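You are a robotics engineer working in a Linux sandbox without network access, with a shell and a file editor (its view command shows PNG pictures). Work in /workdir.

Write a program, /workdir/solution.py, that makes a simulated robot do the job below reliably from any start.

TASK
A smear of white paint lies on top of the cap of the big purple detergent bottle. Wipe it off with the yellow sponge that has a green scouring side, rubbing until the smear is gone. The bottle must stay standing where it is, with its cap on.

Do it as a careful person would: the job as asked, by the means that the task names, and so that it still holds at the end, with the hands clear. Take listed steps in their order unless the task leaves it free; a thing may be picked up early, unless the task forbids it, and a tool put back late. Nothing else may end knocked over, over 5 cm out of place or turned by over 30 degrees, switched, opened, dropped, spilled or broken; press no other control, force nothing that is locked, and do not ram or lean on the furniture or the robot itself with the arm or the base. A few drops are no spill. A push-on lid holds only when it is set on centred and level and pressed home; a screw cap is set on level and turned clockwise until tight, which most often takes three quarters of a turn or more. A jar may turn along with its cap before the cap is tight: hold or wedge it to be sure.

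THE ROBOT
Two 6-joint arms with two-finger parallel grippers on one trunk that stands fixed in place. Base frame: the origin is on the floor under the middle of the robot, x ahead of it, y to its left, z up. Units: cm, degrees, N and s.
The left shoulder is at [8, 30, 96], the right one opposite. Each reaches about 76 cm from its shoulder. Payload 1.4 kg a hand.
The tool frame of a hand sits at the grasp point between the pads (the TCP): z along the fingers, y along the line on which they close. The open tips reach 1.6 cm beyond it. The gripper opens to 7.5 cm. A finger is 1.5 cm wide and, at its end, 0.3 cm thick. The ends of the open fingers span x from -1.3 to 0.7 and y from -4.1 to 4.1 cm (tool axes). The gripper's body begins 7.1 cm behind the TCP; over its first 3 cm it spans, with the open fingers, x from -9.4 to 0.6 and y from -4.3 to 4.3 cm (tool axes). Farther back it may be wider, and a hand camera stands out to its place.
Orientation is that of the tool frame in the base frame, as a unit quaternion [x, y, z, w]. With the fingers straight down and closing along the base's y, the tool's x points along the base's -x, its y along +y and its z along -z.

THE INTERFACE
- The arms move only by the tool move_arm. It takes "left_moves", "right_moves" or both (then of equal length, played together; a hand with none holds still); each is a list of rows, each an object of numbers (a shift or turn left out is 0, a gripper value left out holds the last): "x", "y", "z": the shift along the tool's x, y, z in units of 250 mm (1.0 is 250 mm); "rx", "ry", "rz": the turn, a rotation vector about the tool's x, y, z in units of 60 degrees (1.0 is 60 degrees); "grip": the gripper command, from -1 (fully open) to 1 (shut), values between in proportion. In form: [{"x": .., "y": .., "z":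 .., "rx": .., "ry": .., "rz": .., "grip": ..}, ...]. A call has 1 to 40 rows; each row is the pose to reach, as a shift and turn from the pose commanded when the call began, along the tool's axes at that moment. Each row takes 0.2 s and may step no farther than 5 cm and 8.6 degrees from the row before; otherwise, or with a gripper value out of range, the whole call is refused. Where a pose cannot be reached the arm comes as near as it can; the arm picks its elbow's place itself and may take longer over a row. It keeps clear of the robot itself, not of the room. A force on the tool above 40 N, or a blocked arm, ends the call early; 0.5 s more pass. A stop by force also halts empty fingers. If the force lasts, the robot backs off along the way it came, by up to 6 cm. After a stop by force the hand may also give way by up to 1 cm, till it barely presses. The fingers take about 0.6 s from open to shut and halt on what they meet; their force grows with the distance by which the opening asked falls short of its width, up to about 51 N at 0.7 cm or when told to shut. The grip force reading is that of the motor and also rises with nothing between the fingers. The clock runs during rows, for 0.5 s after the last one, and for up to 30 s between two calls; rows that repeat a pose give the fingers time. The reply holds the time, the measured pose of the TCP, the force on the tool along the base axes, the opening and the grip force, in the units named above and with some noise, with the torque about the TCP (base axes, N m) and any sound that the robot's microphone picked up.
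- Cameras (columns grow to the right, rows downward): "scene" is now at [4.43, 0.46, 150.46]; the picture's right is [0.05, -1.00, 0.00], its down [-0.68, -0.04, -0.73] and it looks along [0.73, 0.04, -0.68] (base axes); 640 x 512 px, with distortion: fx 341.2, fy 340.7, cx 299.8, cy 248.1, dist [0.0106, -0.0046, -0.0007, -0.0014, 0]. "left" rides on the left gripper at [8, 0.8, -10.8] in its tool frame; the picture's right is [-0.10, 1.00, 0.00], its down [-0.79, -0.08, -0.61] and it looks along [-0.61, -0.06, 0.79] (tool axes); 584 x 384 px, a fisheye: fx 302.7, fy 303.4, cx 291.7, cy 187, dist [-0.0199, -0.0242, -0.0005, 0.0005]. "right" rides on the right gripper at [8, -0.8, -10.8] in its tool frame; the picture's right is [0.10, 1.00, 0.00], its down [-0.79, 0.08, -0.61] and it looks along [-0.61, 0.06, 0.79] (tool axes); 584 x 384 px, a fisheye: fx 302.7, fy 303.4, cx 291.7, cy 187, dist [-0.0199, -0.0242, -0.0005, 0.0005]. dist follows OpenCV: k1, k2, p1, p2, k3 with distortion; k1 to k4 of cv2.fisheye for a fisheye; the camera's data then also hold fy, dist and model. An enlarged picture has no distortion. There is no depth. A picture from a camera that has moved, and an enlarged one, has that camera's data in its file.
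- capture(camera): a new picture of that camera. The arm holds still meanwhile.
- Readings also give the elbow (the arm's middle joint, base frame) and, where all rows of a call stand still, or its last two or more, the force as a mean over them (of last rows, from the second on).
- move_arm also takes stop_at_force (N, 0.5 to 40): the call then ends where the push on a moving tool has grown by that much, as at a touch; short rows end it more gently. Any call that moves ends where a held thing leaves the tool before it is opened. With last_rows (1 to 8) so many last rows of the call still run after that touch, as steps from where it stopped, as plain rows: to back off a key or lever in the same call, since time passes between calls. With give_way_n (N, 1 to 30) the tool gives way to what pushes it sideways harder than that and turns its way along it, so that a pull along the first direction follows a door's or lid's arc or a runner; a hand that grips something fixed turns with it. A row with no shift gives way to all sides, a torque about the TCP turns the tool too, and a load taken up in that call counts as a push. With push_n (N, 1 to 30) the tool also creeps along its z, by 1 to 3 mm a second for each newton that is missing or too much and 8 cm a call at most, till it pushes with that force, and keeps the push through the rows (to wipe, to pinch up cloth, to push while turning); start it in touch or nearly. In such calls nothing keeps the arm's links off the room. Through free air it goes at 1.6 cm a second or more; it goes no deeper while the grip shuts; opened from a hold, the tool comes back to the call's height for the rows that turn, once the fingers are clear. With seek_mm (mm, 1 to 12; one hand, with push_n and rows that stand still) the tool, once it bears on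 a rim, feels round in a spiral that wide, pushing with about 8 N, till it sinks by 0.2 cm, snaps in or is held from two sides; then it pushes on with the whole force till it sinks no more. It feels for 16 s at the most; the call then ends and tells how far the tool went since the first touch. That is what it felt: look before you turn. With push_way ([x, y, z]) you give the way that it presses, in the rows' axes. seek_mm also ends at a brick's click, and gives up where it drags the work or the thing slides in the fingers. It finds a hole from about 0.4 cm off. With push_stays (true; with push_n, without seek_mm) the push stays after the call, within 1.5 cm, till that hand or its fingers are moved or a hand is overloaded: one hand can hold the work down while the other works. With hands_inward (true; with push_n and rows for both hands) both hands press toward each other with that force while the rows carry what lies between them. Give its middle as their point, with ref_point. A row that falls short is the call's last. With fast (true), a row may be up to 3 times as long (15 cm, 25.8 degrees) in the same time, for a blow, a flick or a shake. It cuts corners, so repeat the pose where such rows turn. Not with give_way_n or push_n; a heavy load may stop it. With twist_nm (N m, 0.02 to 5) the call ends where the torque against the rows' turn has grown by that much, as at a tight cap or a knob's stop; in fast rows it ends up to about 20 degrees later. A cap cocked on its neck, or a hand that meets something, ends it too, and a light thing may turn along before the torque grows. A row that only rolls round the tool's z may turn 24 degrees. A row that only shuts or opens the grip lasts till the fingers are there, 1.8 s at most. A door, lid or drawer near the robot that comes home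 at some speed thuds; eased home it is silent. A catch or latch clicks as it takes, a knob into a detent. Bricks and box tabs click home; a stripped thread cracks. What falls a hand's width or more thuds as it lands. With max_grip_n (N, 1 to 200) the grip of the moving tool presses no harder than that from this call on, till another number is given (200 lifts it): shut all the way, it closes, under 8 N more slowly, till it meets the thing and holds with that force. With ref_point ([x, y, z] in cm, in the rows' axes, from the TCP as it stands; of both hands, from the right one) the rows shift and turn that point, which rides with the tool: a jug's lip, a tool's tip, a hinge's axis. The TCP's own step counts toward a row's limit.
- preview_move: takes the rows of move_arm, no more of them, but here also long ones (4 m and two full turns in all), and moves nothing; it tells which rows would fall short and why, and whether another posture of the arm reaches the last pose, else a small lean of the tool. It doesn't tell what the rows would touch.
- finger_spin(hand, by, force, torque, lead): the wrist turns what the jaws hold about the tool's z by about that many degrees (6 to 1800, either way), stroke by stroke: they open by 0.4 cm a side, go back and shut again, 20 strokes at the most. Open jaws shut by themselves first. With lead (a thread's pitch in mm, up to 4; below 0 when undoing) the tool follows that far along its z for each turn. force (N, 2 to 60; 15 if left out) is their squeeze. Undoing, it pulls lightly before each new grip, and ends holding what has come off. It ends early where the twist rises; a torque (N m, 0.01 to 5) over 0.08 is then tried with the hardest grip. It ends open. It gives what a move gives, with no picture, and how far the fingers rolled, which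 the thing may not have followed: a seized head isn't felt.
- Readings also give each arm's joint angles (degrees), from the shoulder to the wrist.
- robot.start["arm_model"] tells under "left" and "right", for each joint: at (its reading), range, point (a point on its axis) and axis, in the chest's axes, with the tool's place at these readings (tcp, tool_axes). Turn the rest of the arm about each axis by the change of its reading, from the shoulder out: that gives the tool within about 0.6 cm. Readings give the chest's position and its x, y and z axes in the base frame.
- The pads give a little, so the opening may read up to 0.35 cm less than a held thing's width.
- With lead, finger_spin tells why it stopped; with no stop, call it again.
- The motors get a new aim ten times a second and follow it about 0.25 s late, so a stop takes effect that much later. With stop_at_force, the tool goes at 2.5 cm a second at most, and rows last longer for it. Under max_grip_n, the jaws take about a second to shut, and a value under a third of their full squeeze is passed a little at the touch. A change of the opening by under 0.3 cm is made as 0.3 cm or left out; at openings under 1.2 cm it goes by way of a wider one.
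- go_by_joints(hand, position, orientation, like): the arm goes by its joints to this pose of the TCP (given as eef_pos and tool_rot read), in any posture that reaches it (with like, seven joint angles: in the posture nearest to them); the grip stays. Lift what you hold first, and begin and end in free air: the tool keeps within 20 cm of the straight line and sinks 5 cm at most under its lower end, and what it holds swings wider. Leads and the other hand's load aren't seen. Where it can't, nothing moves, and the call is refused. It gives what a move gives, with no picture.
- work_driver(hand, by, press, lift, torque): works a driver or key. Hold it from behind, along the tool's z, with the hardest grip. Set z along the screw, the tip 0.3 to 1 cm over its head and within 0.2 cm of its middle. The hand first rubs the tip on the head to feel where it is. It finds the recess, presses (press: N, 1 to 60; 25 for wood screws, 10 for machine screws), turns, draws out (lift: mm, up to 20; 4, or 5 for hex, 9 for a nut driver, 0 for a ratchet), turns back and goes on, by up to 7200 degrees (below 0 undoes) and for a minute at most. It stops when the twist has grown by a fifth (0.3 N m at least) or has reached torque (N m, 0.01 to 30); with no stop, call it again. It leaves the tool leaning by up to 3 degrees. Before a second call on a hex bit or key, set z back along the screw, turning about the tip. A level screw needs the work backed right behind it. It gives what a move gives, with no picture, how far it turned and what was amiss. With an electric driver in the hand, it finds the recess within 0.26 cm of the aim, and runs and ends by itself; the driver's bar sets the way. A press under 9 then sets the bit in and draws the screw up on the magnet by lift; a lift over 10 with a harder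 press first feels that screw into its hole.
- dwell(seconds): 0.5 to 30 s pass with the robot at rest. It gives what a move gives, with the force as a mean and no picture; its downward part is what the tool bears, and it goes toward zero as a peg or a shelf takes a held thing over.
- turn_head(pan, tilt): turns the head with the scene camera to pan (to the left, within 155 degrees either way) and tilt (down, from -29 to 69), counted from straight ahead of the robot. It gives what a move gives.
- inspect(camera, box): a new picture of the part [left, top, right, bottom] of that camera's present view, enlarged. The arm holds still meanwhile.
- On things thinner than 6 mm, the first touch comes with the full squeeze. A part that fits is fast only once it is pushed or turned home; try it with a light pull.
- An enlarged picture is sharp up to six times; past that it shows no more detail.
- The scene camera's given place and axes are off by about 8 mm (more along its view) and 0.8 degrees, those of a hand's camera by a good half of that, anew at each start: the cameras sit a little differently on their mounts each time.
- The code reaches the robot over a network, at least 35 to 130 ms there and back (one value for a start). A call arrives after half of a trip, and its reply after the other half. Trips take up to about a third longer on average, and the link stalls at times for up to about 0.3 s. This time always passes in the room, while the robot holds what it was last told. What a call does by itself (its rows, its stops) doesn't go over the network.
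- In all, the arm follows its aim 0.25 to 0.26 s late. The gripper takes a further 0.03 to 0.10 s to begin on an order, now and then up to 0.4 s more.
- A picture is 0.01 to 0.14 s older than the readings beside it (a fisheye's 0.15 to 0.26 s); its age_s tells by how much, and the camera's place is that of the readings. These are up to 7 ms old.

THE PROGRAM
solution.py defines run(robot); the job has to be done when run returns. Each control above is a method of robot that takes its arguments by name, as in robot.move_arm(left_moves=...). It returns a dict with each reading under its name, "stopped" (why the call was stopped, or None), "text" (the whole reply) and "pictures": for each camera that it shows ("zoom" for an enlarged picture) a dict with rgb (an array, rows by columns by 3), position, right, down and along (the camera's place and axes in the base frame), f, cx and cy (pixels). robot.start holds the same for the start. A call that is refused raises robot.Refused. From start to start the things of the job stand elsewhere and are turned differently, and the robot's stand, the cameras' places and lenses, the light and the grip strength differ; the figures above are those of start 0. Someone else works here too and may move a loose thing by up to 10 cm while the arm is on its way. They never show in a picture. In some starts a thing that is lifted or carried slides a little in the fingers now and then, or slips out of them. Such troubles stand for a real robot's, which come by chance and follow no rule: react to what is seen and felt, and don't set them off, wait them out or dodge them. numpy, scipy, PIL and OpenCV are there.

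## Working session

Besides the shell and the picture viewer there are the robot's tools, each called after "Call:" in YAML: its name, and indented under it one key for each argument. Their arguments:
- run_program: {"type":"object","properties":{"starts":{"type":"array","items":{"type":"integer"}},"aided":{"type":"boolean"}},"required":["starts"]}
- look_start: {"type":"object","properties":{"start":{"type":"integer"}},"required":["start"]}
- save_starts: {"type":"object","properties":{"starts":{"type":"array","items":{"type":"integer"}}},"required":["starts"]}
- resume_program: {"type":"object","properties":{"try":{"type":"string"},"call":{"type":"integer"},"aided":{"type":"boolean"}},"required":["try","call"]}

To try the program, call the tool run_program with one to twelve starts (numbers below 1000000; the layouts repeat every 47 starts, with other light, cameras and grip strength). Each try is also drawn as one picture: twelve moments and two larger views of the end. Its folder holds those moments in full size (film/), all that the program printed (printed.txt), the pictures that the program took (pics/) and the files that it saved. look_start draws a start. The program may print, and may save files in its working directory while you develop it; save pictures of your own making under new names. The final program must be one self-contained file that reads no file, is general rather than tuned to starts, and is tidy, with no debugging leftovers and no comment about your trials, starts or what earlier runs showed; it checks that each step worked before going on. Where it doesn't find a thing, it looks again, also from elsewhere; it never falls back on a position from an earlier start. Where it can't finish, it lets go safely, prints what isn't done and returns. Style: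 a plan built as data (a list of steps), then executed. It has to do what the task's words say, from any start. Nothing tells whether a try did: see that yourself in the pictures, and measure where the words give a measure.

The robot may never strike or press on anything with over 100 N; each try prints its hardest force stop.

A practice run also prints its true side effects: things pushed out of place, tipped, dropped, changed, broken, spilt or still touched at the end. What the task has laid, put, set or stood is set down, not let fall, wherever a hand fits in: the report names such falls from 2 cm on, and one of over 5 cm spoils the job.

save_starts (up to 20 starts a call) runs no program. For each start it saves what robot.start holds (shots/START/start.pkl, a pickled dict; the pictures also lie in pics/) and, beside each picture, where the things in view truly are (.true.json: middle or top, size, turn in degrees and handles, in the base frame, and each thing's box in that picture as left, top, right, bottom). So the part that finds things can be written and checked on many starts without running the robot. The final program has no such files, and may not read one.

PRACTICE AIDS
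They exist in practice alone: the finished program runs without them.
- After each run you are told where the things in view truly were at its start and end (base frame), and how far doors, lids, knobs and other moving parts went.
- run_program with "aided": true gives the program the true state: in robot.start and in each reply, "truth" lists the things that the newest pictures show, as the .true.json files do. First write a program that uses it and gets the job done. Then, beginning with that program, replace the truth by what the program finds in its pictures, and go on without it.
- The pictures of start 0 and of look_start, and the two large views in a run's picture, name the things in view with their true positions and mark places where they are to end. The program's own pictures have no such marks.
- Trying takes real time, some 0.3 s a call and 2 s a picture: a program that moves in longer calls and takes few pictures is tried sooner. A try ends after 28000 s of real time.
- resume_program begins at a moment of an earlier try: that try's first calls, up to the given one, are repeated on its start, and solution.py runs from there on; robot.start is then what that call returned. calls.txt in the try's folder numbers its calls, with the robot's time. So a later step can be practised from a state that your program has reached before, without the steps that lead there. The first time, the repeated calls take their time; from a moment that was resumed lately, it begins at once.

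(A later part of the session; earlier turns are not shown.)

View /workdir/dev/e035.jpg

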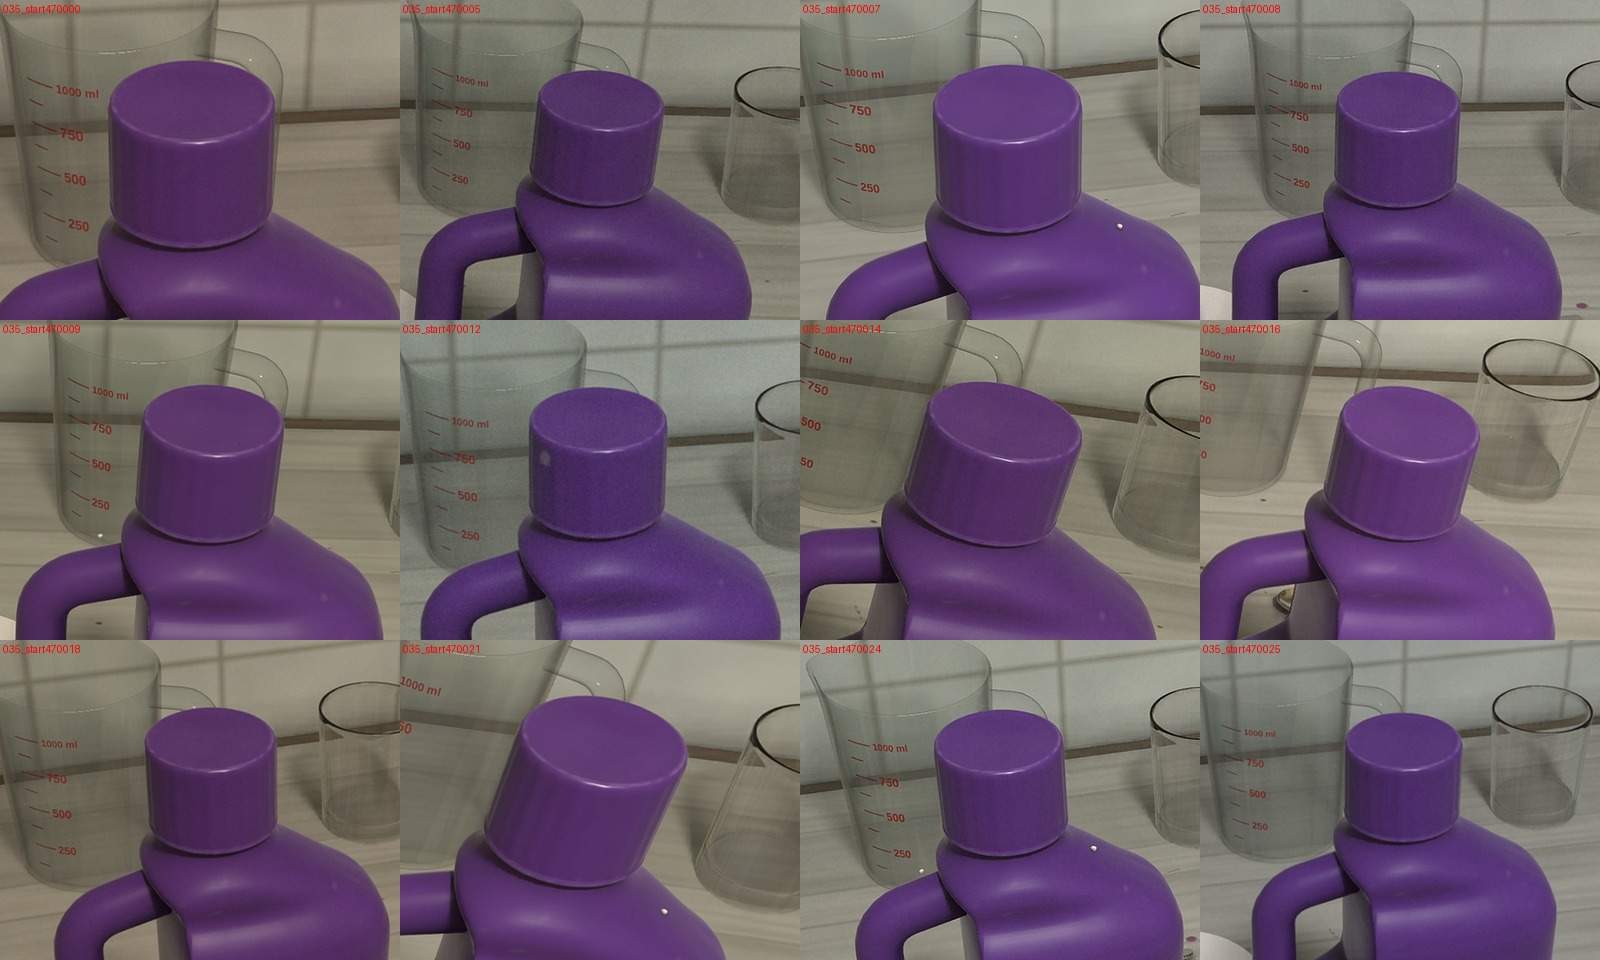

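View /workdir/dev/e036.jpg

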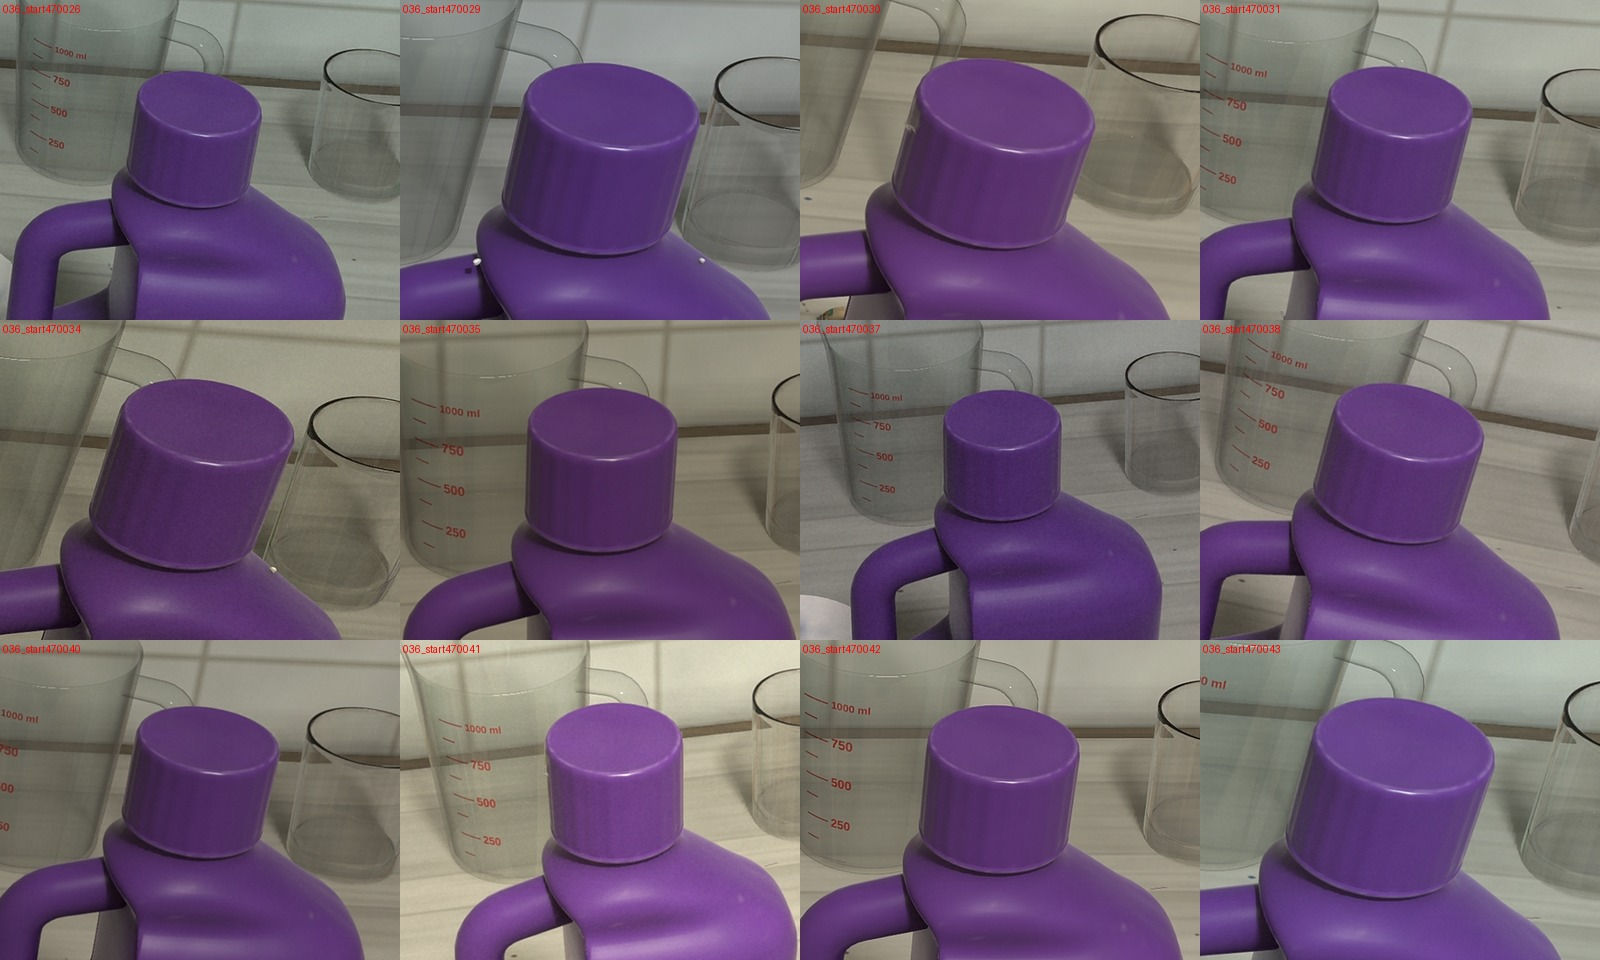

